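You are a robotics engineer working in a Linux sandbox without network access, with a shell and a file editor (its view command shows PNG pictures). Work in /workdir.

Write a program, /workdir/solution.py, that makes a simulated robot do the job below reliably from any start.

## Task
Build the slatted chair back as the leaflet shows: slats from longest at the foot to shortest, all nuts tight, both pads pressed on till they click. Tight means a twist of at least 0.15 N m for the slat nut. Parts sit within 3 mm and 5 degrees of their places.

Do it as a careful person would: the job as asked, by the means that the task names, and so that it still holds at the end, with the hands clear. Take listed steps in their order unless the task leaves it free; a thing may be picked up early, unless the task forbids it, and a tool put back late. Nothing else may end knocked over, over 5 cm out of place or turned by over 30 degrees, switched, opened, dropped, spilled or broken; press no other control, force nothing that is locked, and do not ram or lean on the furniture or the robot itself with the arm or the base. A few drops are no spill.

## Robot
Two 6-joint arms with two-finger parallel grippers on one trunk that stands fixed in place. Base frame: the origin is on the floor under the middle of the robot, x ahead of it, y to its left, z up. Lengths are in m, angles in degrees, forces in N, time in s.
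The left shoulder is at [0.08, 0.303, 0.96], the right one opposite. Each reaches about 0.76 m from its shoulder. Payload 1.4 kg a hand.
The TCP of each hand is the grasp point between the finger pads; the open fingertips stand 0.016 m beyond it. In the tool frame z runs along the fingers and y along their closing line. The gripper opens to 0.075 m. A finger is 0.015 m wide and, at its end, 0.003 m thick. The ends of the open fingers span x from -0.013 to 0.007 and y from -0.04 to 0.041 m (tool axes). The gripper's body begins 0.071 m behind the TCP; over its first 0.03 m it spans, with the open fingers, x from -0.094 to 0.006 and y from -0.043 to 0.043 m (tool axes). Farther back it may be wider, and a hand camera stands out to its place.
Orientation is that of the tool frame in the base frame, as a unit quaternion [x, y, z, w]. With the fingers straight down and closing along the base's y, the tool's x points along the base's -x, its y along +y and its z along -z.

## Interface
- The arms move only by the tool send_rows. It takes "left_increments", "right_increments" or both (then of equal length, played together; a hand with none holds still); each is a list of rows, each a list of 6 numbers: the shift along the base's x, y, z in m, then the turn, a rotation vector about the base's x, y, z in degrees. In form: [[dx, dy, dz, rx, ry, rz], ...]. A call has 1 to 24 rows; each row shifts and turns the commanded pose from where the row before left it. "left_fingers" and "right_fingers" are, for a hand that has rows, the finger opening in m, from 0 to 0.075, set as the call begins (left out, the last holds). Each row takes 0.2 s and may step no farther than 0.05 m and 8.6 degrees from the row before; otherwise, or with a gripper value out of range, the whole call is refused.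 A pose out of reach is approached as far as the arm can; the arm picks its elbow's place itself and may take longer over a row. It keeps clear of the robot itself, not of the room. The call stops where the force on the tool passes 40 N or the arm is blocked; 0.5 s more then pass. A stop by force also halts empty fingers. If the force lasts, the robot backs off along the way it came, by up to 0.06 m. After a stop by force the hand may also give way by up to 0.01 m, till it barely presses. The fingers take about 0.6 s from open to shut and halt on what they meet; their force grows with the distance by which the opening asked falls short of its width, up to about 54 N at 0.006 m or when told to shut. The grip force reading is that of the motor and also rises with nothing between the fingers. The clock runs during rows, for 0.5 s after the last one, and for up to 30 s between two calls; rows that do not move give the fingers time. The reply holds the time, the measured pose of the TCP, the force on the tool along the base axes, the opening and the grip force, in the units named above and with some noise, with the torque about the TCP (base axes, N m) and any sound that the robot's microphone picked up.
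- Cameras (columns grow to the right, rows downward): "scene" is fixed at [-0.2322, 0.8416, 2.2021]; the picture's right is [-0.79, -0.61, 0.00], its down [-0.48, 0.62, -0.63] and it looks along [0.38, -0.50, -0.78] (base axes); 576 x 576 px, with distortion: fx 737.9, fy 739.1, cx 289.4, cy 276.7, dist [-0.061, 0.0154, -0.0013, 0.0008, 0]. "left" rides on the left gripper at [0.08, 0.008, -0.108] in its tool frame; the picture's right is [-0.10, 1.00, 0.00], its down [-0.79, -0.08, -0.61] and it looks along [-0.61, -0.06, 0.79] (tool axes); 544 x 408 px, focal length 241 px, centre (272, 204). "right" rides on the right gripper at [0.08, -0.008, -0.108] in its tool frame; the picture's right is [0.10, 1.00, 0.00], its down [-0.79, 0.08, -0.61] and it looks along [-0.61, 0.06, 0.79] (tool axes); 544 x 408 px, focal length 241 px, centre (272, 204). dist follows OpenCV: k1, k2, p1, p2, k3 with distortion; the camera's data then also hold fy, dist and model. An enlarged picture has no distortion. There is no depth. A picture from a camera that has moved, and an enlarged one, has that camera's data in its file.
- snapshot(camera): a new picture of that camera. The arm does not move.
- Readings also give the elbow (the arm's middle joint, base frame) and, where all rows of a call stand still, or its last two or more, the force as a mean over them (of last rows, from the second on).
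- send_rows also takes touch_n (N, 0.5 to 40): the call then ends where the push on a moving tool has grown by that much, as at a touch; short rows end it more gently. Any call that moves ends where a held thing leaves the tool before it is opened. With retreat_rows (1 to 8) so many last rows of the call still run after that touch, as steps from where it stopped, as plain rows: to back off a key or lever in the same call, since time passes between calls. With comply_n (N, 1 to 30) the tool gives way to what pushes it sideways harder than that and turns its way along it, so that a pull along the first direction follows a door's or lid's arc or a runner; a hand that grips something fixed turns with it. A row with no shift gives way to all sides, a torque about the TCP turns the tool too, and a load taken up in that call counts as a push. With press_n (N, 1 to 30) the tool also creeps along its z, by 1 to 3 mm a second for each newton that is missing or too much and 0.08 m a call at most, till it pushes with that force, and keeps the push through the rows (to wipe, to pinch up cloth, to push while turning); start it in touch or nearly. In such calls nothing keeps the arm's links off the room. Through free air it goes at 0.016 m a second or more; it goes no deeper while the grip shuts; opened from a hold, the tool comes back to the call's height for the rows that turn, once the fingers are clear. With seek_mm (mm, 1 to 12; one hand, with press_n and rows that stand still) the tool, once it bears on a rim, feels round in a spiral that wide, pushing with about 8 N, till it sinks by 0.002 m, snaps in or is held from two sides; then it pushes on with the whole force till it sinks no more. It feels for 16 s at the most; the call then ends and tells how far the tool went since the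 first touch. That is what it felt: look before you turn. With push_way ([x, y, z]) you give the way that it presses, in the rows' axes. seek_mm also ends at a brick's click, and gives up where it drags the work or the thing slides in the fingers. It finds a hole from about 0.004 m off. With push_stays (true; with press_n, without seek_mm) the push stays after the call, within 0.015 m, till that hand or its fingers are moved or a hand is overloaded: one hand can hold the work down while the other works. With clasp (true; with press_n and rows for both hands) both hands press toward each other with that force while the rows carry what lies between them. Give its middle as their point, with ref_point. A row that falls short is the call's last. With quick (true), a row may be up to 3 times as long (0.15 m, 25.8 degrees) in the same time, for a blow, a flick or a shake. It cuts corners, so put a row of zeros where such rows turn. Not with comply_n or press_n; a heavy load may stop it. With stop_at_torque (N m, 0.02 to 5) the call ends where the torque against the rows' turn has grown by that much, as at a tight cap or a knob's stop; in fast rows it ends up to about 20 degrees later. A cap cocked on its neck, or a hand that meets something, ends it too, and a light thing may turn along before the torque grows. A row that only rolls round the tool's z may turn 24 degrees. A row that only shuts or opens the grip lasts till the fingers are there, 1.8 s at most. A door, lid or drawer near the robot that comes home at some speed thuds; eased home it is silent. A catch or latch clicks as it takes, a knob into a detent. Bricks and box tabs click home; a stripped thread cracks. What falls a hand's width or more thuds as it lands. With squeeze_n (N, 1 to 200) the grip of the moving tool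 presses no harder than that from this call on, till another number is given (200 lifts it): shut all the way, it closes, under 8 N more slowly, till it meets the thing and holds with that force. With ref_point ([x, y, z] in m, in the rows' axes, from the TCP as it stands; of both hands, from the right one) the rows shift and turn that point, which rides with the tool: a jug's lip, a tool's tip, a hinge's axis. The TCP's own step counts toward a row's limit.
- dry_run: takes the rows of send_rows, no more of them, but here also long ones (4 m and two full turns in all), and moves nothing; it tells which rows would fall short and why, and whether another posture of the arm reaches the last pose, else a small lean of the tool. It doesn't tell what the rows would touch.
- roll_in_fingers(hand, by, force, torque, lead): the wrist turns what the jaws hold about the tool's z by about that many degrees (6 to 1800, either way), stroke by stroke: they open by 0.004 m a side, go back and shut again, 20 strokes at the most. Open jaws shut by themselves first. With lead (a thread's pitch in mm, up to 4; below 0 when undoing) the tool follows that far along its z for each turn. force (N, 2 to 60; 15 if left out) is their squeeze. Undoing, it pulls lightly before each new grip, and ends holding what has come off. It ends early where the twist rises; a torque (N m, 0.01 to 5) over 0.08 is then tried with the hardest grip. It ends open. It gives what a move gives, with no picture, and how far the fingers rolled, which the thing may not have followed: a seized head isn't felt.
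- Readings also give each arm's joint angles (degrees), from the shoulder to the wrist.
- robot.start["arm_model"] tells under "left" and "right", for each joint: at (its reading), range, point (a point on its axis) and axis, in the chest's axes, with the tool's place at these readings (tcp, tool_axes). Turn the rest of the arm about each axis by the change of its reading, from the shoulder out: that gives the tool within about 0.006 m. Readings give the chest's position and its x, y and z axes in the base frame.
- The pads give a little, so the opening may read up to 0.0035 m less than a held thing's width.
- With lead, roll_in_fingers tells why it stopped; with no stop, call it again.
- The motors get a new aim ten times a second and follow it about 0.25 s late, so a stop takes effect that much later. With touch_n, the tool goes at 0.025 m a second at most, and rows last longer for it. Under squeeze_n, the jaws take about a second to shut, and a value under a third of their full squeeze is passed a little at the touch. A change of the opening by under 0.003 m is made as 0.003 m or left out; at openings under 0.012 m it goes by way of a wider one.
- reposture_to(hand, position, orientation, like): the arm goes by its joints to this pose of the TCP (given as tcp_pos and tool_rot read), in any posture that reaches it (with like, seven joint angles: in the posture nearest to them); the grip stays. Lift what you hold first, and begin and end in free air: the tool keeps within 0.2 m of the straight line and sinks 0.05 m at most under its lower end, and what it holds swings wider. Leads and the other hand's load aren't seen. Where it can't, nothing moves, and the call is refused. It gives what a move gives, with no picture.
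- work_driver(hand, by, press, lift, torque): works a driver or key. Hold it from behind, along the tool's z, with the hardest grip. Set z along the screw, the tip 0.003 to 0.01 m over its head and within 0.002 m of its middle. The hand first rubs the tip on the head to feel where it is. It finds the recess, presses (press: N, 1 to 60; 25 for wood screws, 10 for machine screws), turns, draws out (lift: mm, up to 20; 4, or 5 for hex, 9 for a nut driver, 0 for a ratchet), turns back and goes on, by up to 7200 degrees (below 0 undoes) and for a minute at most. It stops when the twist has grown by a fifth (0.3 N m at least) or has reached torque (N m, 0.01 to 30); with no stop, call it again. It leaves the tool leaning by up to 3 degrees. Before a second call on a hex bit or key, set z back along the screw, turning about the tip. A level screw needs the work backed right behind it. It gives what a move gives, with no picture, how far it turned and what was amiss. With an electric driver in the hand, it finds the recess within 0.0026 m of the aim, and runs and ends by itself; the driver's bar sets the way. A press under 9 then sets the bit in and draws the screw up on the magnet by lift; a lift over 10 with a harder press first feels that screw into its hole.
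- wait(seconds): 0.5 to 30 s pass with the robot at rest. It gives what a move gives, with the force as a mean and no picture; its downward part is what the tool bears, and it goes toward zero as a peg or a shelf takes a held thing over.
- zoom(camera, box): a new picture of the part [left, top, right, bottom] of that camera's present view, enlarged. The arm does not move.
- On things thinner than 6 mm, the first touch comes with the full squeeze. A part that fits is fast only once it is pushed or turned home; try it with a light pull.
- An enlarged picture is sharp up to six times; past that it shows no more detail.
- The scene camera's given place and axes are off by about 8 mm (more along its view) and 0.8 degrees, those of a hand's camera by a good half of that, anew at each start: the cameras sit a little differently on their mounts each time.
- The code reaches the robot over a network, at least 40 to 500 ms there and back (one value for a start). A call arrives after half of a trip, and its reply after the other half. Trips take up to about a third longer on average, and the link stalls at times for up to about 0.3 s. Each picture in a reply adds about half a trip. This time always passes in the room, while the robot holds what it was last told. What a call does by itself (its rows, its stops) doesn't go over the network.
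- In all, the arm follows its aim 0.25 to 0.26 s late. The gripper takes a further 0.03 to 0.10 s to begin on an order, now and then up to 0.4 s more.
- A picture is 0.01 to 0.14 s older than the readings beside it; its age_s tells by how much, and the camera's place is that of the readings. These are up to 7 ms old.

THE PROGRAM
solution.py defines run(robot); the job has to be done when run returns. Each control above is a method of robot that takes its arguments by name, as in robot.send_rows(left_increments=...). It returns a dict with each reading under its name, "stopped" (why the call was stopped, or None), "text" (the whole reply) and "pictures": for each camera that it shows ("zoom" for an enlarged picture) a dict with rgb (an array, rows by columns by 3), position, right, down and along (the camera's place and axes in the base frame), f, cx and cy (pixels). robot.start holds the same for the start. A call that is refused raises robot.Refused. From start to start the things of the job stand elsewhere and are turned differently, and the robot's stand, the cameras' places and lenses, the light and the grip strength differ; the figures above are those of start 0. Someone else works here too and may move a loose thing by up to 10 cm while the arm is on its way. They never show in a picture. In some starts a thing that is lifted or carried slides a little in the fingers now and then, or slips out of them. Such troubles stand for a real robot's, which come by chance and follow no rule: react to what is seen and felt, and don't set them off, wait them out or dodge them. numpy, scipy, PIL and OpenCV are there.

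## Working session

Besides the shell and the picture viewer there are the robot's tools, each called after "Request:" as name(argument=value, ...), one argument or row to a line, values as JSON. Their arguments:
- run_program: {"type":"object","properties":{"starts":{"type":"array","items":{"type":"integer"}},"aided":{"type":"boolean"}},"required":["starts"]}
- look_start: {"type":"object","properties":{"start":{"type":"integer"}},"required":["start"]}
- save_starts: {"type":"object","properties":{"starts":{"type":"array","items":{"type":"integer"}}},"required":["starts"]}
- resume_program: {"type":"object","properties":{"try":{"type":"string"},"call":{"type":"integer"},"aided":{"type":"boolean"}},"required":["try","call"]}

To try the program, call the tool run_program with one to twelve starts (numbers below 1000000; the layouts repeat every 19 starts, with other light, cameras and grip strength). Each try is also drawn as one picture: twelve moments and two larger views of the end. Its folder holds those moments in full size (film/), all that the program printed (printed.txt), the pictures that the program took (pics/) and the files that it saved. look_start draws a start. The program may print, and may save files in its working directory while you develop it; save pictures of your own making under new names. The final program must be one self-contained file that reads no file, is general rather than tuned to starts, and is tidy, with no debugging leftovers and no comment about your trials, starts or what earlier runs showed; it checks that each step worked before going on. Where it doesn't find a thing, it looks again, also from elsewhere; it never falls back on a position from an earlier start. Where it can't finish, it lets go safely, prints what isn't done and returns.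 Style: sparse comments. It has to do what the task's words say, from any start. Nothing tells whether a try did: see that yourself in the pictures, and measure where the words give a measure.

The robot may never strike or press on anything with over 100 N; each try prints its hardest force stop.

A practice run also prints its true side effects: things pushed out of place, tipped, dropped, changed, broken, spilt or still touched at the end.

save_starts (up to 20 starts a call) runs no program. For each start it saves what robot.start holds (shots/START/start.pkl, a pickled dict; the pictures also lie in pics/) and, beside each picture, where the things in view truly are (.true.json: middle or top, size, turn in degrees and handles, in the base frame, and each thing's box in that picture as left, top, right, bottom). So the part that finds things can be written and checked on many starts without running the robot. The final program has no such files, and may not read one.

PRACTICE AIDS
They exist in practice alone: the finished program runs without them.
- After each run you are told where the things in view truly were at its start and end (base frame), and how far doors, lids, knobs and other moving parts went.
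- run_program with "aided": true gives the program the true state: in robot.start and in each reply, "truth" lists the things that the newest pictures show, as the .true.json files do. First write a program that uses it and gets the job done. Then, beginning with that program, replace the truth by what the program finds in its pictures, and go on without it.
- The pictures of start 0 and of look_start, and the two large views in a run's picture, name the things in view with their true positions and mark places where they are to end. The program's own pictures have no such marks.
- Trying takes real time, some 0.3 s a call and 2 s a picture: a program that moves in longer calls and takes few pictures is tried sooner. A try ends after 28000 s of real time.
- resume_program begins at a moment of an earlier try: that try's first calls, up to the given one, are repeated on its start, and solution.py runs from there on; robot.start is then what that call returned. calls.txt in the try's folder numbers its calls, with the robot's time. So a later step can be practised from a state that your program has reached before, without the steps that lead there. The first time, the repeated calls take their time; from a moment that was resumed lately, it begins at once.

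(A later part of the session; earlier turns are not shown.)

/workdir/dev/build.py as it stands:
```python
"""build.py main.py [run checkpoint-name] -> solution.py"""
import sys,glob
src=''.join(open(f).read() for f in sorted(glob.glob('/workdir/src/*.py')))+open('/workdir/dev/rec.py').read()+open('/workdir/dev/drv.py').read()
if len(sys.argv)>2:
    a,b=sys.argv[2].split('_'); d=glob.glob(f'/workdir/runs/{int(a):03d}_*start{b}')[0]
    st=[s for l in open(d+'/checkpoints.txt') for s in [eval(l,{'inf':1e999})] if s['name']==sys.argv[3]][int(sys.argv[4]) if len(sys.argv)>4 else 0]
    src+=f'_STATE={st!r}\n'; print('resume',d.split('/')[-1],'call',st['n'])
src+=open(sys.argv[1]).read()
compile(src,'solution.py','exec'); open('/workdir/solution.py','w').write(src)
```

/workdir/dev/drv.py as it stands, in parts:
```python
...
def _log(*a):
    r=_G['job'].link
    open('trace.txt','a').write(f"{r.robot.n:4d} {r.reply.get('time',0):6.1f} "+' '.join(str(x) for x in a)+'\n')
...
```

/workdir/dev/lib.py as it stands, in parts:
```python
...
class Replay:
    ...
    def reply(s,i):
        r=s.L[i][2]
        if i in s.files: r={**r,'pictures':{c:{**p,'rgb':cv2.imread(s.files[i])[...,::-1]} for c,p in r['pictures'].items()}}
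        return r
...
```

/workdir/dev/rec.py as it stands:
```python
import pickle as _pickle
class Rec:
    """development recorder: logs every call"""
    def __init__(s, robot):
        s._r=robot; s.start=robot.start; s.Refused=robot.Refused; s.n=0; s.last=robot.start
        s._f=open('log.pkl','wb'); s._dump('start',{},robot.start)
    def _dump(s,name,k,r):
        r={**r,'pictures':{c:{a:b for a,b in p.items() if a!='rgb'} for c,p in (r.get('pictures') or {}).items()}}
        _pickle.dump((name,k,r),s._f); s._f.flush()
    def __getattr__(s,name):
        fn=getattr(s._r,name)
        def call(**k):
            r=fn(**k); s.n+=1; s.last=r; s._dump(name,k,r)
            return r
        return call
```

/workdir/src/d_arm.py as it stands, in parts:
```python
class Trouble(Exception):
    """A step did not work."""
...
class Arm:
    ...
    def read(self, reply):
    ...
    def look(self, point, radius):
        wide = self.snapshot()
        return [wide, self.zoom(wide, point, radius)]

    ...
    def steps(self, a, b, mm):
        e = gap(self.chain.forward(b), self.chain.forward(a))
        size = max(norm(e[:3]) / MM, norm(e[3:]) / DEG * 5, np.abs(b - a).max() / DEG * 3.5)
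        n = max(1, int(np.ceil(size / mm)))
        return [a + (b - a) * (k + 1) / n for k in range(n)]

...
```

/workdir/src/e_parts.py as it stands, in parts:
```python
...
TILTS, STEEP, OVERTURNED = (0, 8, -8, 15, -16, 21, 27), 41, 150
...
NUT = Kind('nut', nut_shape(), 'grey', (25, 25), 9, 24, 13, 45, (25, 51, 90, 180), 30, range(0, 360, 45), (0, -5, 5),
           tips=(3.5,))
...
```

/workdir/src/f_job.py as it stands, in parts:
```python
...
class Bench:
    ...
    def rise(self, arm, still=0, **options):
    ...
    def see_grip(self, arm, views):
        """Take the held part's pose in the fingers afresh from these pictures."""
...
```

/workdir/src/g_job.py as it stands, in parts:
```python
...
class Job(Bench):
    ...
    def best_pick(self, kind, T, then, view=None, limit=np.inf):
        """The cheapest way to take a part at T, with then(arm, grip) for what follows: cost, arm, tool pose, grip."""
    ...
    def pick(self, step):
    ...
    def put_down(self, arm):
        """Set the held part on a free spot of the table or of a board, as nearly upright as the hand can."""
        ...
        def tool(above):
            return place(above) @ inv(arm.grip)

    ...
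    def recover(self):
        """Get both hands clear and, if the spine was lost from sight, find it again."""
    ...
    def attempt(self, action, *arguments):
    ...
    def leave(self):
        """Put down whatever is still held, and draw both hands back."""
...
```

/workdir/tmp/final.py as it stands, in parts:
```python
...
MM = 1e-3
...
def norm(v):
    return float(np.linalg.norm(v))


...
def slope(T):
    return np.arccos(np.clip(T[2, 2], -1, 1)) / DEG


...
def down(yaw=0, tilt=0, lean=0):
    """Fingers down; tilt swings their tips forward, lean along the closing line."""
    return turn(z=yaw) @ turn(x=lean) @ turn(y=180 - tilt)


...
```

```bash
cd /workdir; cat > dev/e21.py <<'E'
@_guard
def run(job):
    global OVERTURNED, righted
    p=np.array(job.link.reply['left_tcp_pos'])
    try:
        job.attempt(job.calibrate)
        if norm(p-[.3133,.1078,.9587])<.002: return
        job.attempt(job.pull_spine)
        if norm(p-[.2706,.0388,.9946])<.002:
            for step in job.steps[:4]: job.attempt(job.mount,step)
            return
        step=job.steps[8]; real=righted,OVERTURNED,job.parts_in; spot=[None]
        def only(*a,**k):
            for T in real[2](*a,**k):
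                if spot[0] is None or norm(T[:2,3]-spot[0])<.05: yield T
        job.parts_in=only
        lower=job.lower
        def low(arm,T):
            place=lower(arm,T); spot[0]=place[:2,3]; _log('PUT',place[:3,3]/MM,slope(place)); return place
        job.lower=low
        OVERTURNED=-1; righted=lambda grip: down(0,-41)
        job.plan=lambda step,T,view: job.best_pick(NUT,T,lambda arm,grip: 2*(180-slope(down(0,-41)@grip)),view)
        def once():
            arm=next((arm for arm in job.arms if arm.held),None) or job.pick(step)
            job.rise(arm,still=4); job.see_grip(arm,arm.look((arm.tool()@arm.grip)[:3,3],32)); job.put_down(arm)
        def tries(fn,*a):
            for job.failures in range(3):
                try:
                    if job.failures: job.recover()
                    return fn(*a)
                except Trouble as t: print('again',t)
            raise Trouble('enough')
        job.looks=45; tries(once); job.looks=46; tries(once)
        righted,OVERTURNED=real[:2]; del job.plan
        _log('NOW BACK'); job.looks=46
        sg=job.sightings
        def few(kind):
            job.looks=max(job.looks,46); return sg(kind)
        job.sightings=few
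        tries(job.fetch,step); print('holds it upright')
    finally:
        job.leave()
E
python3 dev/build.py dev/e21.py
```

```text
(no output)
```

Request:
run_program(
  starts=[96,102,103,88,91],
  aided=true,
)

```text
start 96: the program ran to its end; ended at 417 s after 204 calls; force stops 0; side effects: none; picture: runs/050_start96/film.png
truly, at the start (base frame, m): backrest spine middle [0.325, 0.001, 0.764], turned -92.0 degrees; rubber buffer middle [0.233, -0.436, 0.746], turned -80.0 degrees; extra long slat middle [0.325, 0.234, 0.778], turned -90.0 degrees; rubber buffer middle [0.239, -0.327, 0.746], turned 45.0 degrees; long slat middle [0.325, 0.444, 0.774], turned -90.0 degrees; rubber buffer middle [0.34, -0.405, 0.755], turned -128.0 degrees; medium slat middle [0.325, 0.374, 0.772], turned -90.0 degrees; rubber buffer middle [0.227, -0.218, 0.746], turned 89.0 degrees; short slat middle [0.325, 0.304, 0.769], turned -90.0 degrees; slat nut middle [0.388, -0.24, 0.762], turned -90.0 degrees; slat nut middle [0.388, -0.304, 0.762], turned -90.0 degrees; slat nut middle [0.388, -0.368, 0.762], turned -90.0 degrees; slat nut middle [0.38, -0.458, 0.756], turned -121.0 degrees; lumbar pad middle [0.462, -0.276, 0.763], turned 0.0 degrees; lumbar pad middle [0.462, -0.396, 0.763], turned 0.0 degrees; buffer board middle [0.4, -0.336, 0.751], turned -90.0 degrees
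truly, at the end (base frame, m): backrest spine middle [0.325, 0.0, 0.764], turned -92.0 degrees; rubber buffer middle [0.322, -0.071, 0.762], turned -92.0 degrees; extra long slat middle [0.325, 0.234, 0.778], turned -90.0 degrees; rubber buffer middle [0.325, 0.009, 0.762], turned 88.0 degrees; long slat middle [0.325, 0.444, 0.774], turned -90.0 degrees; rubber buffer middle [0.319, -0.151, 0.762], turned -92.0 degrees; medium slat middle [0.325, 0.374, 0.772], turned -90.0 degrees; rubber buffer middle [0.329, 0.089, 0.762], turned -92.0 degrees; short slat middle [0.325, 0.304, 0.769], turned -90.0 degrees; slat nut middle [0.388, -0.24, 0.762], turned -90.0 degrees; slat nut middle [0.388, -0.304, 0.762], turned -90.0 degrees; slat nut middle [0.388, -0.368, 0.762], turned -90.0 degrees; slat nut middle [0.38, -0.458, 0.756], turned -121.0 degrees; lumbar pad middle [0.462, -0.276, 0.763], turned 0.0 degrees; lumbar pad middle [0.462, -0.396, 0.763], turned 0.0 degrees; slat board middle [0.325, 0.339, 0.753], turned -90.0 degrees

start 102: the program ran to its end; ended at 193 s after 66 calls; force stops 0; side effects: none; picture: runs/050_start102/film.png
truly, at the start (base frame, m): backrest spine middle [0.358, 0.11, 0.764], turned -94.0 degrees; rubber buffer middle [0.36, -0.216, 0.755], turned -167.0 degrees; extra long slat middle [0.36, 0.34, 0.778], turned -90.0 degrees; rubber buffer middle [0.266, -0.237, 0.746], turned -170.0 degrees; long slat middle [0.36, 0.55, 0.774], turned -90.0 degrees; rubber buffer middle [0.3, -0.166, 0.746], turned 155.0 degrees; medium slat middle [0.36, 0.48, 0.772], turned -90.0 degrees; rubber buffer middle [0.36, -0.326, 0.755], turned -90.0 degrees; short slat middle [0.36, 0.41, 0.769], turned -90.0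 degrees; slat nut middle [0.423, -0.134, 0.762], turned -90.0 degrees; slat nut middle [0.406, -0.185, 0.756], turned -141.0 degrees; slat nut middle [0.423, -0.262, 0.762], turned -90.0 degrees; slat nut middle [0.423, -0.326, 0.762], turned -90.0 degrees; lumbar pad middle [0.497, -0.17, 0.763], turned 0.0 degrees; lumbar pad middle [0.497, -0.29, 0.763], turned 0.0 degrees; buffer board middle [0.435, -0.23, 0.751], turned -90.0 degrees
truly, at the end (base frame, m): backrest spine middle [0.358, 0.11, 0.764], turned -94.0 degrees; rubber buffer middle [0.36, -0.216, 0.755], turned -167.0 degrees; extra long slat middle [0.36, 0.34, 0.778], turned -90.0 degrees; rubber buffer middle [0.266, -0.237, 0.746], turned -170.0 degrees; long slat middle [0.36, 0.55, 0.774], turned -90.0 degrees; rubber buffer middle [0.3, -0.166, 0.746], turned 155.0 degrees; medium slat middle [0.36, 0.48, 0.772], turned -90.0 degrees; rubber buffer middle [0.36, -0.326, 0.755], turned -90.0 degrees; short slat middle [0.36, 0.41, 0.769], turned -90.0 degrees; slat nut middle [0.423, -0.134, 0.762], turned -90.0 degrees; slat nut middle [0.406, -0.185, 0.756], turned -141.0 degrees; slat nut middle [0.423, -0.262, 0.762], turned -90.0 degrees; slat nut middle [0.423, -0.326, 0.762], turned -90.0 degrees; lumbar pad middle [0.497, -0.17, 0.763], turned 0.0 degrees; lumbar pad middle [0.497, -0.29, 0.763], turned 0.0 degrees; slat board middle [0.36, 0.445, 0.753], turned -90.0 degrees

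start 103: the program ran to its end; ended at 389 s after 135 calls; force stops 0; side effects: none; picture: runs/050_start103/film.png
truly, at the start (base frame, m): backrest spine middle [0.466, -0.001, 0.764], turned -90.0 degrees; rubber buffer middle [0.384, -0.369, 0.746], turned -140.0 degrees; extra long slat middle [0.466, 0.234, 0.778], turned -90.0 degrees; rubber buffer middle [0.387, -0.224, 0.746], turned -52.0 degrees; long slat middle [0.466, 0.444, 0.774], turned -90.0 degrees; rubber buffer middle [0.367, -0.302, 0.746], turned 42.0 degrees; medium slat middle [0.466, 0.374, 0.772], turned -90.0 degrees; rubber buffer middle [0.405, -0.436, 0.746], turned 47.0 degrees; short slat middle [0.466, 0.304, 0.769], turned -90.0 degrees; slat nut middle [0.529, -0.24, 0.762], turned -90.0 degrees; slat nut middle [0.529, -0.304, 0.762], turned -90.0 degrees; slat nut middle [0.529, -0.368, 0.762], turned -90.0 degrees; slat nut middle [0.529, -0.432, 0.762], turned -90.0 degrees; lumbar pad middle [0.603, -0.276, 0.763], turned 0.0 degrees; lumbar pad middle [0.603, -0.396, 0.763], turned 0.0 degrees; slat board middle [0.466, 0.339, 0.753], turned -90.0 degrees
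truly, at the end (base frame, m): backrest spine middle [0.353, -0.001, 0.764], turned -91.0 degrees; rubber buffer middle [0.384, -0.369, 0.746], turned -140.0 degrees; extra long slat middle [0.466, 0.234, 0.778], turned -90.0 degrees; rubber buffer middle [0.387, -0.224, 0.746], turned -52.0 degrees; long slat middle [0.466, 0.444, 0.774], turned -90.0 degrees; rubber buffer middle [0.367, -0.302, 0.746], turned 42.0 degrees; medium slat middle [0.466, 0.374, 0.772], turned -90.0 degrees; rubber buffer middle [0.405, -0.436, 0.746], turned 47.0 degrees; short slat middle [0.466, 0.304, 0.769], turned -90.0 degrees; slat nut middle [0.529, -0.24, 0.762], turned -90.0 degrees; slat nut middle [0.529, -0.304, 0.762], turned -90.0 degrees; slat nut middle [0.529, -0.368, 0.762], turned -90.0 degrees; slat nut middle [0.333, -0.519, 0.752], turned 0.0 degrees; lumbar pad middle [0.603, -0.276, 0.763], turned 0.0 degrees; lumbar pad middle [0.603, -0.396, 0.763], turned 0.0 degrees; slat board middle [0.466, 0.339, 0.753], turned -90.0 degrees
again the nut is not where it was
again no nut is to be seen within reach
again no nut is to be seen within reach
FAILED Trouble('enough')

start 88: the program ran to its end; ended at 367 s after 129 calls; force stops 0; side effects: none; picture: runs/050_start88/film.png
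truly, at the start (base frame, m): backrest spine middle [0.395, -0.072, 0.764], turned -90.0 degrees; rubber buffer middle [0.312, -0.371, 0.746], turned 12.0 degrees; extra long slat middle [0.395, 0.163, 0.778], turned -90.0 degrees; rubber buffer middle [0.346, -0.312, 0.746], turned 100.0 degrees; long slat middle [0.395, 0.373, 0.774], turned -90.0 degrees; rubber buffer middle [0.352, -0.433, 0.752], turned 17.0 degrees; medium slat middle [0.395, 0.303, 0.772], turned -90.0 degrees; rubber buffer middle [0.395, -0.503, 0.755], turned -90.0 degrees; short slat middle [0.395, 0.233, 0.769], turned -90.0 degrees; slat nut middle [0.458, -0.311, 0.762], turned -90.0 degrees; slat nut middle [0.458, -0.375, 0.762], turned -90.0 degrees; slat nut middle [0.458, -0.439, 0.762], turned -90.0 degrees; slat nut middle [0.458, -0.503, 0.762], turned -90.0 degrees; lumbar pad middle [0.532, -0.347, 0.763], turned 0.0 degrees; lumbar pad middle [0.532, -0.467, 0.763], turned 0.0 degrees; slat board middle [0.395, 0.268, 0.753], turned -90.0 degrees
truly, at the end (base frame, m): backrest spine middle [0.355, -0.067, 0.764], turned -90.0 degrees; rubber buffer middle [0.312, -0.371, 0.746], turned 12.0 degrees; extra long slat middle [0.395, 0.163, 0.778], turned -90.0 degrees; rubber buffer middle [0.346, -0.312, 0.746], turned 100.0 degrees; long slat middle [0.395, 0.373, 0.774], turned -90.0 degrees; rubber buffer middle [0.352, -0.432, 0.752], turned 17.0 degrees; medium slat middle [0.395, 0.303, 0.772], turned -90.0 degrees; rubber buffer middle [0.395, -0.502, 0.755], turned -90.0 degrees; short slat middle [0.395, 0.233, 0.769], turned -90.0 degrees; slat nut middle [0.458, -0.31, 0.762], turned -90.0 degrees; slat nut middle [0.458, -0.374, 0.762], turned -90.0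 degrees; slat nut middle [0.458, -0.438, 0.762], turned -90.0 degrees; slat nut middle [0.464, -0.185, 0.752], turned 1.0 degrees; lumbar pad middle [0.532, -0.346, 0.763], turned 0.0 degrees; lumbar pad middle [0.532, -0.466, 0.763], turned 0.0 degrees; buffer board middle [0.47, -0.406, 0.751], turned -90.0 degrees
again no nut is to be seen within reach
again no nut is to be seen within reach
again no nut is to be seen within reach
FAILED Trouble('enough')

start 91: the program ran to its end; ended at 383 s after 150 calls; force stops 0; side effects: none; picture: runs/050_start91/film.png
truly, at the start (base frame, m): backrest spine middle [0.394, -0.003, 0.764], turned -91.0 degrees; rubber buffer middle [0.304, -0.24, 0.746], turned 46.0 degrees; extra long slat middle [0.395, 0.234, 0.778], turned -90.0 degrees; rubber buffer middle [0.362, -0.318, 0.754], turned 87.0 degrees; long slat middle [0.395, 0.444, 0.774], turned -90.0 degrees; rubber buffer middle [0.305, -0.377, 0.746], turned -165.0 degrees; medium slat middle [0.395, 0.374, 0.772], turned -90.0 degrees; rubber buffer middle [0.339, -0.435, 0.746], turned 100.0 degrees; short slat middle [0.395, 0.304, 0.769], turned -90.0 degrees; slat nut middle [0.458, -0.24, 0.762], turned -90.0 degrees; slat nut middle [0.458, -0.304, 0.762], turned -90.0 degrees; slat nut middle [0.458, -0.368, 0.762], turned -90.0 degrees; slat nut middle [0.438, -0.468, 0.751], turned 125.0 degrees; lumbar pad middle [0.532, -0.276, 0.763], turned 0.0 degrees; lumbar pad middle [0.532, -0.396, 0.763], turned 0.0 degrees; slat board middle [0.395, 0.339, 0.753], turned -90.0 degrees
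truly, at the end (base frame, m): backrest spine middle [0.352, -0.004, 0.764], turned -91.0 degrees; rubber buffer middle [0.304, -0.24, 0.746], turned 46.0 degrees; extra long slat middle [0.395, 0.234, 0.778], turned -90.0 degrees; rubber buffer middle [0.362, -0.318, 0.754], turned 88.0 degrees; long slat middle [0.395, 0.444, 0.774], turned -90.0 degrees; rubber buffer middle [0.305, -0.377, 0.746], turned -165.0 degrees; medium slat middle [0.395, 0.374, 0.772], turned -90.0 degrees; rubber buffer middle [0.339, -0.435, 0.746], turned 97.0 degrees; short slat middle [0.395, 0.304, 0.769], turned -90.0 degrees; slat nut middle [0.458, -0.24, 0.762], turned -90.0 degrees; slat nut middle [0.464, 0.061, 0.752], turned -31.0 degrees; slat nut middle [0.458, -0.368, 0.762], turned -90.0 degrees; slat nut middle [0.438, -0.468, 0.751], turned 122.0 degrees; lumbar pad middle [0.532, -0.276, 0.763], turned 0.0 degrees; lumbar pad middle [0.532, -0.396, 0.763], turned 0.0 degrees; slat board middle [0.395, 0.339, 0.753], turned -90.0 degrees
again no nut is to be seen within reach
again no nut is to be seen within reach
again no nut is to be seen within reach
FAILED Trouble('enough')
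```

```bash
cd /workdir; for s in 103 88 91; do echo == $s; awk '$1>=68' runs/050_start$s/trace.txt | grep -v "spine change\|land\|pushed" | cut -c1-170 | head -44; done; cat runs/050_start102/trace.txt | cut -c1-150 | head
```

```text
== 103
  69  187.3 look right [ 445.78 -322.69] from [ 282.46 -319.72 1016.69] yaw 0.3 slope 20.1
  70  187.3 recognise nut 0.79 n 336 [ 516.06 -423.66  764.74] yaw 45.7 slope 0.2 moved [-3.94  0.34  3.66 -0.23 -0.04 45.66]
  73  196.6 recognise nut 0.79 n 328 [ 512.67 -426.26  767.  ] yaw 91.1 slope 0.2 moved [-3.39 -2.61  2.27 -0.07  0.25 45.4 ]
  77  206.3 grasp right miss [-0.17 -0.73  1.93 -0.1   0.09 -0.11] width 24.799999999999997
  80  208.8 grip change [ 1.67  0.04 -1.43  0.23 -0.12  0.11] score 0.81
  80  208.8 put down right slope 82
  82  214.1 look right [ 350. -320.] from [ 259.95 -332.99  920.57] yaw -1.6 slope 22.0
  87  229.8 PUT [ 321.33 -521.9   763.4 ] 83.02722322369986
  87  229.8    at [ 321.33 -521.9 ]
  89  235.0 look right [ 321.33 -521.9 ] from [ 210.14 -515.21  968.31] yaw -0.9 slope 21.1
  90  235.0 recognise nut none at [ 314.   -518.    761.08] yaw 0.0 slope 0.0 best 0.81
  91  235.0 recognise nut 0.75 n 348 [ 515.93 -293.22  762.6 ] yaw 45.9 slope 0.5 moved [-8.07 -3.22  1.52 -0.04 -0.47 45.87]
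  92  235.0 recognise nut 0.72 n 344 [ 514.28 -228.05  761.6 ] yaw 0.7 slope 0.1 moved [-3.72 -2.05  0.52  0.06 -0.1   0.71]
  93  235.0 recognise nut none at [650.   120.   761.08] yaw 0.0 slope 0.0 best 0.70
  94  235.0 recognise nut none at [658.   156.   761.08] yaw 0.0 slope 0.0 best 0.58
  97  265.5 look left [650. 120.] from [497.3  153.3  969.13] yaw 0.1 slope 20.4
 100  273.6 look right [ 375.78 -442.69] from [ 218.76 -419.18 1021.05] yaw -0.3 slope 20.6
 101  273.6 recognise nut 0.78 n 356 [ 318.52 -520.17  764.27] yaw -157.5 slope 90.2 moved [   4.52   -6.17    3.19  -21.09 -115.46 -114.8 ]
 102  273.6 recognise nut 0.73 n 330 [ 517.74 -358.97  763.9 ] yaw 46.0 slope 0.3 moved [-2.26 -0.97  2.82 -0.29 -0.16 46.04]
 103  273.6 recognise nut 0.72 n 340 [ 517.74 -294.48  763.54] yaw 1.1 slope 0.5 moved [-0.26 -2.48  2.46 -0.09 -0.46  1.08]
 104  273.6 recognise nut none at [ 518.   -228.    761.08] yaw 0.0 slope 0.0 best 0.69
 105  273.6 recognise nut none at [652.   -78.   761.08] yaw 0.0 slope 0.0 best 0.70
 108  300.7 recognise nut none at [ 318.52 -520.17  764.27] yaw -157.5 slope 90.2 best 0.79
 111  308.8 recognise nut none at [ 318.52 -520.17  764.27] yaw -157.5 slope 90.2 best 0.78
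 113  316.6 recognise nut none at [ 318.   -508.    761.08] yaw 0.0 slope 0.0 best 0.78
 114  316.6 recognise nut none at [ 246.   -478.    761.08] yaw 0.0 slope 0.0 best 0.69
 115  316.6 recognise nut none at [ 226.   -566.    761.08] yaw 0.0 slope 0.0 best 0.64
 116  316.6 recognise nut none at [ 206.   -492.    761.08] yaw 0.0 slope 0.0 best 0.70
 117  316.6 recognise nut none at [ 206.   -564.    761.08] yaw 0.0 slope 0.0 best 0.75
 118  316.6 recognise nut none at [ 194.   -526.    761.08] yaw 0.0 slope 0.0 best 0.70
 119  316.6 recognise nut none at [ 148.   -514.    761.08] yaw 0.0 slope 0.0 best 0.72
 120  316.6 recognise nut none at [ 140.   -564.    761.08] yaw 0.0 slope 0.0 best 0.72
 121  316.6 recognise nut none at [ 118.   -572.    761.08] yaw 0.0 slope 0.0 best 0.73
 121  316.6 TROUBLE in pick : the nut is not where it was
 121  316.6 recover
 126  365.2 look right [ 321.33 -521.9 ] from [ 211.74 -515.88  966.88] yaw -1.3 slope 21.1
 127  365.2 recognise nut 0.78 n 350 [ 516.39 -295.15  763.63] yaw 44.8 slope 0.6 moved [-7.61 -5.15  2.55 -0.27 -0.53 44.84]
 128  365.2 recognise nut 0.73 n 340 [ 515.88 -230.68  762.75] yaw 0.3 slope 0.3 moved [-4.12 -4.68  1.68 -0.02 -0.3   0.34]
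 129  365.2 recognise nut none at [660.   156.   761.08] yaw 0.0 slope 0.0 best 0.61
 129  365.2 TROUBLE in pick : no nut is to be seen within reach
 129  365.2 recover
 131  381.3 TROUBLE in pick : no nut is to be seen within reach
 135  388.7 Traceback (most recent call last):
  File "solution.py", line 2037, in run
== 88
  69  184.1 recognise nut 0.79 n 324 [ 430.98 -507.16  764.24] yaw 90.2 slope 0.2 moved [-3.52  0.73  3.15  0.    0.32 45.88]
  72  189.3 recognise nut 0.79 n 332 [ 433.03 -505.51  765.61] yaw 135.4 slope 0.2 moved [ 2.04  1.65  1.37  0.02 -0.22 45.19]
  75  194.7 recognise nut 0.79 n 328 [ 430.62 -508.07  764.01] yaw 179.9 slope 0.3 moved [-2.41 -2.56 -1.6  -0.14  0.56 44.56]
  78  200.1 recognise nut 0.79 n 332 [ 433.07 -505.39  765.46] yaw -134.5 slope 0.2 moved [ 2.45  2.68  1.45  0.17 -0.29 45.57]
  81  208.3 grasp right miss [ 0.61 -0.27  0.26  0.09 -0.09 -0.12] width 24.799999999999997
  84  211.0 grip change [ 2.08  0.15 -1.32  0.17  0.36  0.17] score 0.80
  84  211.0 put down right slope 82
  86  216.1 look right [ 350. -320.] from [ 262.54 -330.04  918.53] yaw -1.1 slope 22.0
  91  231.3 PUT [ 442.46 -197.63  761.33] 81.80055547045315
  91  231.3    at [ 442.46 -197.63]
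  93  236.7 look right [ 442.46 -197.63] from [ 287.43 -207.72 1020.22] yaw 0.3 slope 20.4
  94  236.7 recognise nut none at [ 434.   -190.    760.36] yaw 0.0 slope 0.0 best 0.81
  95  236.7 recognise nut 0.79 n 320 [ 436.62 -314.23  761.61] yaw 44.6 slope 0.1 moved [-1.38 -0.23  1.25 -0.03 -0.09 44.58]
  96  236.7 recognise nut 0.75 n 322 [ 436.41 -378.53  762.03] yaw 0.1 slope 0.2 moved [ 0.41  1.47  1.67 -0.01 -0.15  0.06]
  97  236.7 recognise nut 0.71 n 332 [ 435.34 -442.08  763.61] yaw -0.2 slope 0.2 moved [-0.66  1.92  3.26 -0.06 -0.17 -0.17]
  98  236.7 recognise nut none at [662.   494.   760.36] yaw 0.0 slope 0.0 best 0.62
 101  268.0 look left [662. 494.] from [514.91 463.15 968.03] yaw 0.4 slope 20.3
 102  268.0 recognise nut none at [600.   148.   760.36] yaw 0.0 slope 0.0 best 0.54
 103  268.0 recognise nut none at [620.   150.   760.36] yaw 0.0 slope 0.0 best 0.63
 104  268.0 recognise nut none at [640.   150.   760.36] yaw 0.0 slope 0.0 best 0.65
 105  268.0 recognise nut none at [660.   150.   760.36] yaw 0.0 slope 0.0 best 0.61
 106  268.0 recognise nut none at [564.   554.   760.36] yaw 0.0 slope 0.0 best 0.59
 107  268.0 recognise nut none at [584.   552.   760.36] yaw 0.0 slope 0.0 best 0.58
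 108  268.0 recognise nut none at [618.   552.   760.36] yaw 0.0 slope 0.0 best 0.57
 109  268.0 recognise nut none at [638.   552.   760.36] yaw 0.0 slope 0.0 best 0.57
 110  268.0 recognise nut none at [560.   574.   760.36] yaw 0.0 slope 0.0 best 0.64
 111  268.0 recognise nut none at [558.   594.   760.36] yaw 0.0 slope 0.0 best 0.62
 113  318.7 look left [620. 150.] from [543.62 157.32 917.06] yaw -0.4 slope 20.0
 116  330.2 look right [ 471.74 -164.06] from [ 317.82 -176.18 1015.24] yaw 0.5 slope 19.7
 117  330.2 recognise nut none at [ 434.   -190.    760.36] yaw 0.0 slope 0.0 best 0.82
 118  330.2 recognise nut 0.79 n 320 [ 434.73 -314.4   760.76] yaw -0.3 slope 0.1 moved [-1.27 -0.4   0.4   0.06  0.05 -0.27]
 119  330.2 recognise nut 0.75 n 318 [ 433.53 -378.83  760.96] yaw 44.7 slope 0.2 moved [-2.47  1.17  0.61  0.06  0.19 44.75]
 120  330.2 recognise nut 0.71 n 330 [ 432.74 -443.46  760.85] yaw 0.1 slope 0.2 moved [-3.26  0.54  0.49 -0.    0.16  0.1 ]
 121  330.2 recognise nut none at [666.   496.   760.36] yaw 0.0 slope 0.0 best 0.45
 121  330.2 TROUBLE in pick : no nut is to be seen within reach
 121  330.2 recover
 123  354.5 TROUBLE in pick : no nut is to be seen within reach
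 123  354.5 recover
 125  357.6 TROUBLE in pick : no nut is to be seen within reach
 129  366.4 Traceback (most recent call last):
  File "solution.py", line 2037, in run
    try: fn(job)
         ~~^^^^^
  File "solution.py", line 2073, in run
== 91
  70  176.5 look right [ 385.26 -322.85] from [ 265.76 -357.66 1015.49] yaw -2.3 slope 22.0
  71  176.5 recognise nut 0.75 n 320 [ 457.24 -293.29  757.55] yaw 1.3 slope 0.2 moved [-2.76 -1.29  2.36  0.1  -0.15  1.33]
  74  185.0 recognise nut 0.78 n 328 [ 456.65 -293.13  757.8 ] yaw 46.7 slope 0.3 moved [-0.59  0.16  0.25 -0.2  -0.16 45.36]
  77  192.4 grasp right miss [-1.26  0.71 -1.6   0.26  0.35  0.11] width 25.3
  80  194.8 grip change [ 0.67  0.03 -0.6   0.43 -0.09 -0.22] score 0.81
  80  194.8 put down right slope 82
  82  199.1 look right [ 350. -320.] from [ 263.21 -329.78  913.49] yaw -0.9 slope 21.5
  87  214.1 PUT [ 322.97 -283.6   761.35] 82.38817776682305
  87  214.1    at [ 322.97 -283.6 ]
  89  219.1 look right [ 322.97 -283.6 ] from [ 242.86 -308.02  964.  ] yaw -1.0 slope 13.2
  90  219.1 recognise nut 0.79 n 314 [ 330.19 -269.7   742.39] yaw 28.9 slope 0.1 moved [  8.19   2.3  -12.81   0.07   0.13  28.85]
  95  236.2 recognise nut 0.80 n 320 [ 328.41 -271.86  744.2 ] yaw 29.8 slope 0.3 moved [-1.79 -2.16  1.81 -0.15 -0.46  0.91]
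 101  252.2 recognise nut 0.76 n 322 [ 328.5  -270.68  742.44] yaw 29.2 slope 0.2 moved [ 0.1   1.19 -1.76  0.07  0.47 -0.6 ]
 106  267.6 recognise nut 0.79 n 326 [ 328.27 -271.5   744.43] yaw 29.4 slope 0.2 moved [-0.24 -0.82  1.99 -0.01 -0.36  0.24]
 112  279.4 grasp left miss [ 0.26 -0.25  2.01  0.12  0.39 -0.17] width 25.1
 115  282.0 grip change [ 0.48 -0.02 -1.19 -0.03 -0.62 -0.09] score 0.81
 115  282.0 put down left slope 81
 118  290.3 look left [350. 320.] from [270.15 334.98 911.83] yaw 1.7 slope 21.6
 123  304.7 PUT [453.92  63.7  754.68] 81.2110203280635
 123  304.7    at [453.92  63.7 ]
 123  304.7 NOW BACK
 125  309.1 look left [453.92  63.7 ] from [ 315.69   88.97 1012.13] yaw -0.0 slope 19.9
 126  309.1 recognise nut none at [450.    72.   755.19] yaw 0.0 slope 0.0 best 0.64
 127  309.1 recognise nut none at [650.    94.   755.19] yaw 0.0 slope 0.0 best 0.72
 128  309.1 recognise nut 0.77 n 336 [ 457.49 -231.03  755.98] yaw 1.0 slope 0.2 moved [-0.51  0.97  0.79 -0.1  -0.19  1.  ]
 129  309.1 recognise nut 0.76 n 327 [ 461.09 -360.48  755.61] yaw 45.9 slope 0.2 moved [ 1.09  1.52  0.41 -0.21  0.02 45.9 ]
 130  309.1 recognise nut none at [598.   606.   755.19] yaw 0.0 slope 0.0 best 0.55
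 131  309.1 recognise nut none at [618.   608.   755.19] yaw 0.0 slope 0.0 best 0.57
 132  309.1 recognise nut none at [ 630.   -560.    755.19] yaw 0.0 slope 0.0 best 0.55
 134  340.0 look left [650.  94.] from [510.98 119.64 960.45] yaw -0.1 slope 19.8
 135  340.0 recognise nut none at [ 542.   -184.    755.19] yaw 0.0 slope 0.0 best 0.52
 136  340.0 recognise nut none at [ 684.   -342.    755.19] yaw 0.0 slope 0.0 best 0.71
 139  358.0 look right [ 684. -342.] from [ 530.09 -331.98  964.12] yaw -0.3 slope 20.0
 141  362.6 look left [598. 606.] from [465.05 561.91 961.31] yaw 0.2 slope 20.1
 142  362.6 recognise nut none at [486.   720.   755.19] yaw 0.0 slope 0.0 best 0.56
 142  362.6 TROUBLE in pick : no nut is to be seen within reach
 142  362.6 recover
 144  370.4 TROUBLE in pick : no nut is to be seen within reach
 144  370.4 recover
 146  373.5 TROUBLE in pick : no nut is to be seen within reach
 150  383.1 Traceback (most recent call last):
  File "solution.py", line 2037, in run
    try: fn(job)
         ~~^^^^^
   6   15.7 look left [410.   0.] from [327.55  51.79 908.11] yaw 1.1 slope 20.9
  32   91.2 look right [346.19 102.73] from [303.4   47.58 910.15] yaw -0.1 slope 12.5
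  62  178.6 calibrated [339.02 108.7  741.72] yaw -93.8 slope 0.0 [array([-5.31,  0.99, 10.15, -0.81, -0.76,  0.14]), array([-0.64,  0.68,  6.23,  0.2
```

```bash
cd /workdir; python3 - <<'E'
s=open('dev/e21.py').read()
s=s.replace('global OVERTURNED, righted','global TILTS, righted').replace('real=righted,OVERTURNED,','real=righted,TILTS,').replace('OVERTURNED=-1;','TILTS=(41,);').replace('righted,OVERTURNED=real[:2]','righted,TILTS=real[:2]')
s=s.replace('job.looks=45; tries(once); job.looks=46; tries(once)','''job.looks=45; tries(once)
        for k in range(3):
            job.looks=47; tries(once)
            if spot[1]>140: break''').replace('spot=[None]','spot=[None,0]').replace("spot[0]=place[:2,3];","spot[:]=place[:2,3],slope(place);")
s=s.replace("            for T in real[2](*a,**k):\n","            for T in real[2](*a,**k):\n")
open('dev/e21.py','w').write(s)
E
python3 dev/build.py dev/e21.py
```

```text
(no output)
```

Request:
run_program(
  starts=[103,88,91,93],
  aided=true,
)

```text
start 103: the program ran to its end; ended at 351 s after 126 calls; force stops 0; side effects: none; picture: runs/051_start103/film.png
truly, at the start (base frame, m): backrest spine middle [0.466, -0.001, 0.764], turned -90.0 degrees; rubber buffer middle [0.384, -0.369, 0.746], turned -140.0 degrees; extra long slat middle [0.466, 0.234, 0.778], turned -90.0 degrees; rubber buffer middle [0.387, -0.224, 0.746], turned -52.0 degrees; long slat middle [0.466, 0.444, 0.774], turned -90.0 degrees; rubber buffer middle [0.367, -0.302, 0.746], turned 42.0 degrees; medium slat middle [0.466, 0.374, 0.772], turned -90.0 degrees; rubber buffer middle [0.405, -0.436, 0.746], turned 47.0 degrees; short slat middle [0.466, 0.304, 0.769], turned -90.0 degrees; slat nut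 middle [0.529, -0.24, 0.762], turned -90.0 degrees; slat nut middle [0.529, -0.304, 0.762], turned -90.0 degrees; slat nut middle [0.529, -0.368, 0.762], turned -90.0 degrees; slat nut middle [0.529, -0.432, 0.762], turned -90.0 degrees; lumbar pad middle [0.603, -0.276, 0.763], turned 0.0 degrees; lumbar pad middle [0.603, -0.396, 0.763], turned 0.0 degrees; slat board middle [0.466, 0.339, 0.753], turned -90.0 degrees
truly, at the end (base frame, m): backrest spine middle [0.354, -0.001, 0.764], turned -91.0 degrees; rubber buffer middle [0.384, -0.369, 0.746], turned -140.0 degrees; extra long slat middle [0.466, 0.234, 0.778], turned -90.0 degrees; rubber buffer middle [0.387, -0.224, 0.746], turned -52.0 degrees; long slat middle [0.466, 0.444, 0.774], turned -90.0 degrees; rubber buffer middle [0.367, -0.302, 0.746], turned 42.0 degrees; medium slat middle [0.466, 0.374, 0.772], turned -90.0 degrees; rubber buffer middle [0.405, -0.436, 0.746], turned 47.0 degrees; short slat middle [0.466, 0.304, 0.769], turned -90.0 degrees; slat nut middle [0.346, -0.522, 0.752], turned 0.0 degrees; slat nut middle [0.529, -0.304, 0.762], turned -90.0 degrees; slat nut middle [0.529, -0.368, 0.762], turned -90.0 degrees; slat nut middle [0.529, -0.432, 0.762], turned -90.0 degrees; lumbar pad middle [0.603, -0.276, 0.763], turned 0.0 degrees; lumbar pad middle [0.603, -0.396, 0.763], turned 0.0 degrees; slat board middle [0.466, 0.339, 0.753], turned -90.0 degrees
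again the nut is not where it was
again no nut is to be seen within reach
again no nut is to be seen within reach
FAILED Trouble('enough')

start 88: the program ran to its end; ended at 350 s after 125 calls; force stops 0; side effects: none; picture: runs/051_start88/film.png
truly, at the start (base frame, m): backrest spine middle [0.395, -0.072, 0.764], turned -90.0 degrees; rubber buffer middle [0.312, -0.371, 0.746], turned 12.0 degrees; extra long slat middle [0.395, 0.163, 0.778], turned -90.0 degrees; rubber buffer middle [0.346, -0.312, 0.746], turned 100.0 degrees; long slat middle [0.395, 0.373, 0.774], turned -90.0 degrees; rubber buffer middle [0.352, -0.433, 0.752], turned 17.0 degrees; medium slat middle [0.395, 0.303, 0.772], turned -90.0 degrees; rubber buffer middle [0.395, -0.503, 0.755], turned -90.0 degrees; short slat middle [0.395, 0.233, 0.769], turned -90.0 degrees; slat nut middle [0.458, -0.311, 0.762], turned -90.0 degrees; slat nut middle [0.458, -0.375, 0.762], turned -90.0 degrees; slat nut middle [0.458, -0.439, 0.762], turned -90.0 degrees; slat nut middle [0.458, -0.503, 0.762], turned -90.0 degrees; lumbar pad middle [0.532, -0.347, 0.763], turned 0.0 degrees; lumbar pad middle [0.532, -0.467, 0.763], turned 0.0 degrees; slat board middle [0.395, 0.268, 0.753], turned -90.0 degrees
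truly, at the end (base frame, m): backrest spine middle [0.352, -0.07, 0.764], turned -90.0 degrees; rubber buffer middle [0.312, -0.371, 0.746], turned 12.0 degrees; extra long slat middle [0.395, 0.163, 0.778], turned -90.0 degrees; rubber buffer middle [0.346, -0.312, 0.746], turned 100.0 degrees; long slat middle [0.395, 0.373, 0.774], turned -90.0 degrees; rubber buffer middle [0.352, -0.432, 0.752], turned 17.0 degrees; medium slat middle [0.395, 0.303, 0.772], turned -90.0 degrees; rubber buffer middle [0.395, -0.502, 0.755], turned -90.0 degrees; short slat middle [0.395, 0.233, 0.769], turned -90.0 degrees; slat nut middle [0.458, -0.31, 0.762], turned -90.0 degrees; slat nut middle [0.458, -0.374, 0.762], turned -90.0 degrees; slat nut middle [0.458, -0.438, 0.762], turned -90.0 degrees; slat nut middle [0.438, -0.131, 0.752], turned -177.0 degrees; lumbar pad middle [0.532, -0.346, 0.763], turned 0.0 degrees; lumbar pad middle [0.532, -0.466, 0.763], turned 0.0 degrees; buffer board middle [0.47, -0.406, 0.751], turned -90.0 degrees
again no nut is to be seen within reach
again no nut is to be seen within reach
again no nut is to be seen within reach
FAILED Trouble('enough')

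start 91: the program ran to its end; ended at 342 s after 139 calls; force stops 0; side effects: none; picture: runs/051_start91/film.png
truly, at the start (base frame, m): backrest spine middle [0.394, -0.003, 0.764], turned -91.0 degrees; rubber buffer middle [0.304, -0.24, 0.746], turned 46.0 degrees; extra long slat middle [0.395, 0.234, 0.778], turned -90.0 degrees; rubber buffer middle [0.362, -0.318, 0.754], turned 87.0 degrees; long slat middle [0.395, 0.444, 0.774], turned -90.0 degrees; rubber buffer middle [0.305, -0.377, 0.746], turned -165.0 degrees; medium slat middle [0.395, 0.374, 0.772], turned -90.0 degrees; rubber buffer middle [0.339, -0.435, 0.746], turned 100.0 degrees; short slat middle [0.395, 0.304, 0.769], turned -90.0 degrees; slat nut middle [0.458, -0.24, 0.762], turned -90.0 degrees; slat nut middle [0.458, -0.304, 0.762], turned -90.0 degrees; slat nut middle [0.458, -0.368, 0.762], turned -90.0 degrees; slat nut middle [0.438, -0.468, 0.751], turned 125.0 degrees; lumbar pad middle [0.532, -0.276, 0.763], turned 0.0 degrees; lumbar pad middle [0.532, -0.396, 0.763], turned 0.0 degrees; slat board middle [0.395, 0.339, 0.753], turned -90.0 degrees
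truly, at the end (base frame, m): backrest spine middle [0.35, -0.004, 0.764], turned -91.0 degrees; rubber buffer middle [0.304, -0.24, 0.746], turned 46.0 degrees; extra long slat middle [0.395, 0.234, 0.778], turned -90.0 degrees; rubber buffer middle [0.362, -0.318, 0.754], turned 87.0 degrees; long slat middle [0.395, 0.444, 0.774], turned -90.0 degrees; rubber buffer middle [0.305, -0.377, 0.746], turned -166.0 degrees; medium slat middle [0.395, 0.374, 0.772], turned -90.0 degrees; rubber buffer middle [0.339, -0.435, 0.746], turned 100.0 degrees; short slat middle [0.395, 0.304, 0.769], turned -90.0 degrees; slat nut middle [0.458, -0.24, 0.762], turned -90.0 degrees; slat nut middle [0.464, 0.064, 0.752], turned -31.0 degrees; slat nut middle [0.458, -0.368, 0.762], turned -90.0 degrees; slat nut middle [0.438, -0.468, 0.751], turned 125.0 degrees; lumbar pad middle [0.532, -0.276, 0.763], turned 0.0 degrees; lumbar pad middle [0.532, -0.396, 0.763], turned 0.0 degrees; slat board middle [0.395, 0.339, 0.753], turned -90.0 degrees
again no nut is to be seen within reach
again no nut is to be seen within reach
again no nut is to be seen within reach
FAILED Trouble('enough')

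start 93: the program ran to its end; ended at 362 s after 143 calls; force stops 0; side effects: none; picture: runs/051_start93/film.png
truly, at the start (base frame, m): backrest spine middle [0.431, -0.037, 0.764], turned -90.0 degrees; rubber buffer middle [0.383, -0.37, 0.751], turned -39.0 degrees; extra long slat middle [0.431, 0.198, 0.778], turned -90.0 degrees; rubber buffer middle [0.373, -0.286, 0.746], turned -142.0 degrees; long slat middle [0.431, 0.408, 0.774], turned -90.0 degrees; rubber buffer middle [0.352, -0.438, 0.746], turned 54.0 degrees; medium slat middle [0.431, 0.338, 0.772], turned -90.0 degrees; rubber buffer middle [0.431, -0.467, 0.755], turned -90.0 degrees; short slat middle [0.431, 0.268, 0.769], turned -90.0 degrees; slat nut middle [0.494, -0.275, 0.762], turned -90.0 degrees; slat nut middle [0.494, -0.339, 0.762], turned -90.0 degrees; slat nut middle [0.494, -0.403, 0.762], turned -90.0 degrees; slat nut middle [0.494, -0.467, 0.762], turned -90.0 degrees; lumbar pad middle [0.568, -0.311, 0.763], turned 0.0 degrees; lumbar pad middle [0.568, -0.431, 0.763], turned 0.0 degrees; slat board middle [0.431, 0.303, 0.753], turned -90.0 degrees
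truly, at the end (base frame, m): backrest spine middle [0.356, -0.038, 0.764], turned -92.0 degrees; rubber buffer middle [0.383, -0.369, 0.751], turned -38.0 degrees; extra long slat middle [0.431, 0.198, 0.778], turned -90.0 degrees; rubber buffer middle [0.373, -0.286, 0.746], turned -142.0 degrees; long slat middle [0.431, 0.408, 0.774], turned -90.0 degrees; rubber buffer middle [0.352, -0.438, 0.746], turned 54.0 degrees; medium slat middle [0.431, 0.338, 0.772], turned -90.0 degrees; rubber buffer middle [0.43, -0.467, 0.755], turned -90.0 degrees; short slat middle [0.431, 0.268, 0.769], turned -90.0 degrees; slat nut middle [0.493, -0.275, 0.762], turned -90.0 degrees; slat nut middle [0.493, -0.339, 0.762], turned -90.0 degrees; slat nut middle [0.493, -0.403, 0.762], turned -90.0 degrees; slat nut middle [0.452, -0.188, 0.752], turned 0.0 degrees; lumbar pad middle [0.567, -0.311, 0.763], turned 0.0 degrees; lumbar pad middle [0.567, -0.431, 0.763], turned 0.0 degrees; slat board middle [0.431, 0.303, 0.753], turned -90.0 degrees
again the nut is not where it was
again no nut is to be seen within reach
again no nut is to be seen within reach
FAILED Trouble('enough')
```

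```bash
cd /workdir; for s in 103 88 91 93; do echo == $s; sed -n '/PUT/,$p' runs/051_start$s/trace.txt | grep -v "spine change\|land\|pushed\|Traceback\|^ *File\|none at \[ *[56]" | cut -c1-150 | head -20; done
```

```text
== 103
  85  222.7 PUT [ 322.93 -520.48  764.59] 83.038336149272
  85  222.7    at [ 322.93 -520.48]
  87  227.8 look right [ 322.93 -520.48] from [ 209.87 -514.7   967.28] yaw -1.1 slope 21.2
  88  227.8 recognise nut 0.82 n 236 [ 320.84 -524.36  775.61] yaw -167.7 slope 86.9 moved [  -5.16   -4.36   14.09   -5.4  -117.86 -123.87]
  89  227.8 recognise nut 0.72 n 225 [ 519.21 -422.02  763.06] yaw 1.5 slope 0.3 moved [-4.79 -4.02  1.54  0.06 -0.3   1.48]
  94  250.0 recognise nut none at [ 320.84 -524.36  775.61] yaw -167.7 slope 86.9 best 0.65
  97  257.8 recognise nut none at [ 320.84 -524.36  775.61] yaw -167.7 slope 86.9 best 0.66
  99  265.6 recognise nut none at [ 328.   -510.    761.52] yaw 0.0 slope 0.0 best 0.81
 100  265.6 recognise nut none at [ 242.   -484.    761.52] yaw 0.0 slope 0.0 best 0.68
 101  265.6 recognise nut none at [ 222.   -488.    761.52] yaw 0.0 slope 0.0 best 0.68
 102  265.6 recognise nut none at [ 216.   -572.    761.52] yaw 0.0 slope 0.0 best 0.73
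 103  265.6 recognise nut 0.69 n 141 [ 217.08 -476.94  784.76] yaw 108.8 slope 99.8 moved [21.08 21.06 23.24 66.84 90.15 76.8 ]
 104  265.6 recognise nut none at [ 196.   -570.    761.52] yaw 0.0 slope 0.0 best 0.66
 105  265.6 recognise nut none at [ 184.   -532.    761.52] yaw 0.0 slope 0.0 best 0.70
 106  265.6 recognise nut none at [ 132.   -568.    761.52] yaw 0.0 slope 0.0 best 0.69
 107  265.6 recognise nut none at [ 112.   -574.    761.52] yaw 0.0 slope 0.0 best 0.74
 107  265.6 TROUBLE in pick : the nut is not where it was
 107  265.6 recover
 111  312.3 look right [ 322.93 -520.48] from [ 212.15 -513.72  968.16] yaw -1.2 slope 21.1
 112  312.3 recognise nut 0.75 n 224 [ 519.   -424.36  763.95] yaw 1.0 slope 0.3 moved [-5.   -4.36  2.43 -0.03 -0.33  1.  ]
== 88
  92  240.4 PUT [ 420.28 -123.24  761.26] 82.63487065255471
  92  240.4    at [ 420.28 -123.24]
  94  246.1 look right [ 420.28 -123.24] from [ 271.78 -142.79 1016.88] yaw -0.3 slope 20.0
  96  246.1 recognise nut 0.80 n 320 [ 436.8  -309.49  760.11] yaw 0.1 slope 0.1 moved [-3.2   0.51  1.6   0.05 -0.04  0.05]
  97  246.1 recognise nut 0.77 n 332 [ 435.95 -373.78  760.43] yaw 45.1 slope 0.0 moved [-2.05  2.22  1.92  0.01  0.02 45.12]
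  98  246.1 recognise nut 0.78 n 336 [ 434.75 -438.02  760.67] yaw -0.8 slope 0.1 moved [-3.25  1.98  2.16 -0.05  0.1  -0.79]
 104  281.9 look left [626. 510.] from [550.75 471.54 916.77] yaw -1.5 slope 21.6
 116  330.6 look left [676. 158.] from [526.05 177.33 965.7 ] yaw -0.4 slope 20.1
 117  330.6 TROUBLE in pick : no nut is to be seen within reach
 117  330.6 recover
 119  338.0 TROUBLE in pick : no nut is to be seen within reach
 119  338.0 recover
 121  340.8 TROUBLE in pick : no nut is to be seen within reach
    try: fn(job)
         ~~^^^^^
    job.looks=47; tries(once)
                  ~~~~~^^^^^^
    raise Trouble('enough')
<run_path>.Trouble: enough

== 91
  89  219.4 PUT [ 320.36 -281.21  762.15] 82.11151894013915
  89  219.4    at [ 320.36 -281.21]
  91  224.5 look right [ 320.36 -281.21] from [ 240.78 -306.25  965.36] yaw -1.4 slope 13.1
  92  224.5 recognise nut 0.81 n 320 [ 326.07 -263.1   743.62] yaw 21.1 slope 0.2 moved [  8.07   2.9  -12.91   0.06   0.14  21.06]
  97  237.9 recognise nut 0.79 n 326 [ 326.79 -264.63  744.94] yaw 66.8 slope 0.1 moved [ 0.73 -1.53  1.33  0.1  -0.23 45.78]
 105  252.6 grasp left miss [ 0.17  0.08 -1.6   0.2   0.13 -0.02] width 25.1
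 108  255.2 grip change [ 4.28  0.16 -8.06  0.32 -6.48 -1.76] score 0.76
 108  255.2 put down left slope 76
 111  263.3 look left [350. 320.] from [270.3  333.28 913.89] yaw 1.4 slope 21.5
 116  278.3 PUT [455.72  68.07 763.36] 75.24306868643481
 116  278.3    at [455.72  68.07]
 118  282.9 look left [455.72  68.07] from [ 317.27   91.98 1016.88] yaw 0.2 slope 20.3
 119  282.9 recognise nut none at [450.    78.   756.52] yaw 0.0 slope 0.0 best 0.67
 121  282.9 recognise nut 0.73 n 336 [ 459.65 -229.7   757.36] yaw 46.5 slope 0.2 moved [ 1.65  0.3   0.84 -0.14 -0.1  46.48]
 122  282.9 recognise nut 0.69 n 336 [ 463.73 -359.39  757.06] yaw 0.9 slope 0.2 moved [ 1.73  0.61  0.53 -0.17  0.03  0.93]
 127  313.0 look left [656.  94.] from [516.54 119.79 964.5 ] yaw -0.3 slope 20.4
 131  327.8 look right [ 684. -340.] from [ 530.06 -332.    964.01] yaw 0.1 slope 20.1
 131  327.8 TROUBLE in pick : no nut is to be seen within reach
 131  327.8 recover
 133  330.9 TROUBLE in pick : no nut is to be seen within reach
== 93
  83  188.7 PUT [ 443.   -195.    763.65] 81.3085437565089
  83  188.7    at [ 443. -195.]
  85  194.0 look right [ 443. -195.] from [ 274.51 -210.19 1019.9 ] yaw 0.7 slope 20.1
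  86  194.0 recognise nut 0.80 n 236 [ 428.67 -195.13  773.16] yaw -172.6 slope 85.8 moved [  -1.33   -5.13   11.5     0.6  -118.94 -127.8 ]
  87  194.0 recognise nut 0.76 n 318 [ 480.91 -274.2   763.92] yaw -0.8 slope 0.1 moved [-1.09 -0.2   2.26 -0.12 -0.04 -0.83]
  88  194.0 recognise nut 0.70 n 326 [ 481.35 -338.39  763.98] yaw -0.5 slope 0.1 moved [-0.65  1.61  2.31  0.02 -0.13 -0.48]
  90  194.0 recognise nut none at [ 482.   -404.    761.66] yaw 0.0 slope 0.0 best 0.64
  95  224.1 recognise nut none at [ 428.67 -195.13  773.16] yaw -172.6 slope 85.8 best 0.63
  98  230.5 recognise nut none at [ 428.67 -195.13  773.16] yaw -172.6 slope 85.8 best 0.61
 100  237.2 recognise nut 0.74 n 288 [ 440.06 -195.98  758.6 ] yaw -155.8 slope 86.6 moved [   0.06    4.02   -3.06  -21.46 -110.62 -116.99]
 101  237.2 recognise nut none at [248.   -54.   761.66] yaw 0.0 slope 0.0 best 0.70
 105  237.2 recognise nut none at [264.   432.   761.66] yaw 0.0 slope 0.0 best 0.69
 106  237.2 recognise nut none at [260.   452.   761.66] yaw 0.0 slope 0.0 best 0.69
 107  237.2 recognise nut none at [256.   472.   761.66] yaw 0.0 slope 0.0 best 0.67
 108  237.2 recognise nut none at [250.   494.   761.66] yaw 0.0 slope 0.0 best 0.64
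 109  237.2 recognise nut none at [240.   538.   761.66] yaw 0.0 slope 0.0 best 0.59
 112  274.5 recognise nut none at [ 440.06 -195.98  758.6 ] yaw -155.8 slope 86.6 best 0.75
 115  280.9 recognise nut none at [ 440.06 -195.98  758.6 ] yaw -155.8 slope 86.6 best 0.74
 117  287.3 recognise nut none at [ 438.   -200.    761.66] yaw 0.0 slope 0.0 best 0.74
 118  287.3 recognise nut none at [246.   -72.   761.66] yaw 0.0 slope 0.0 best 0.68
```

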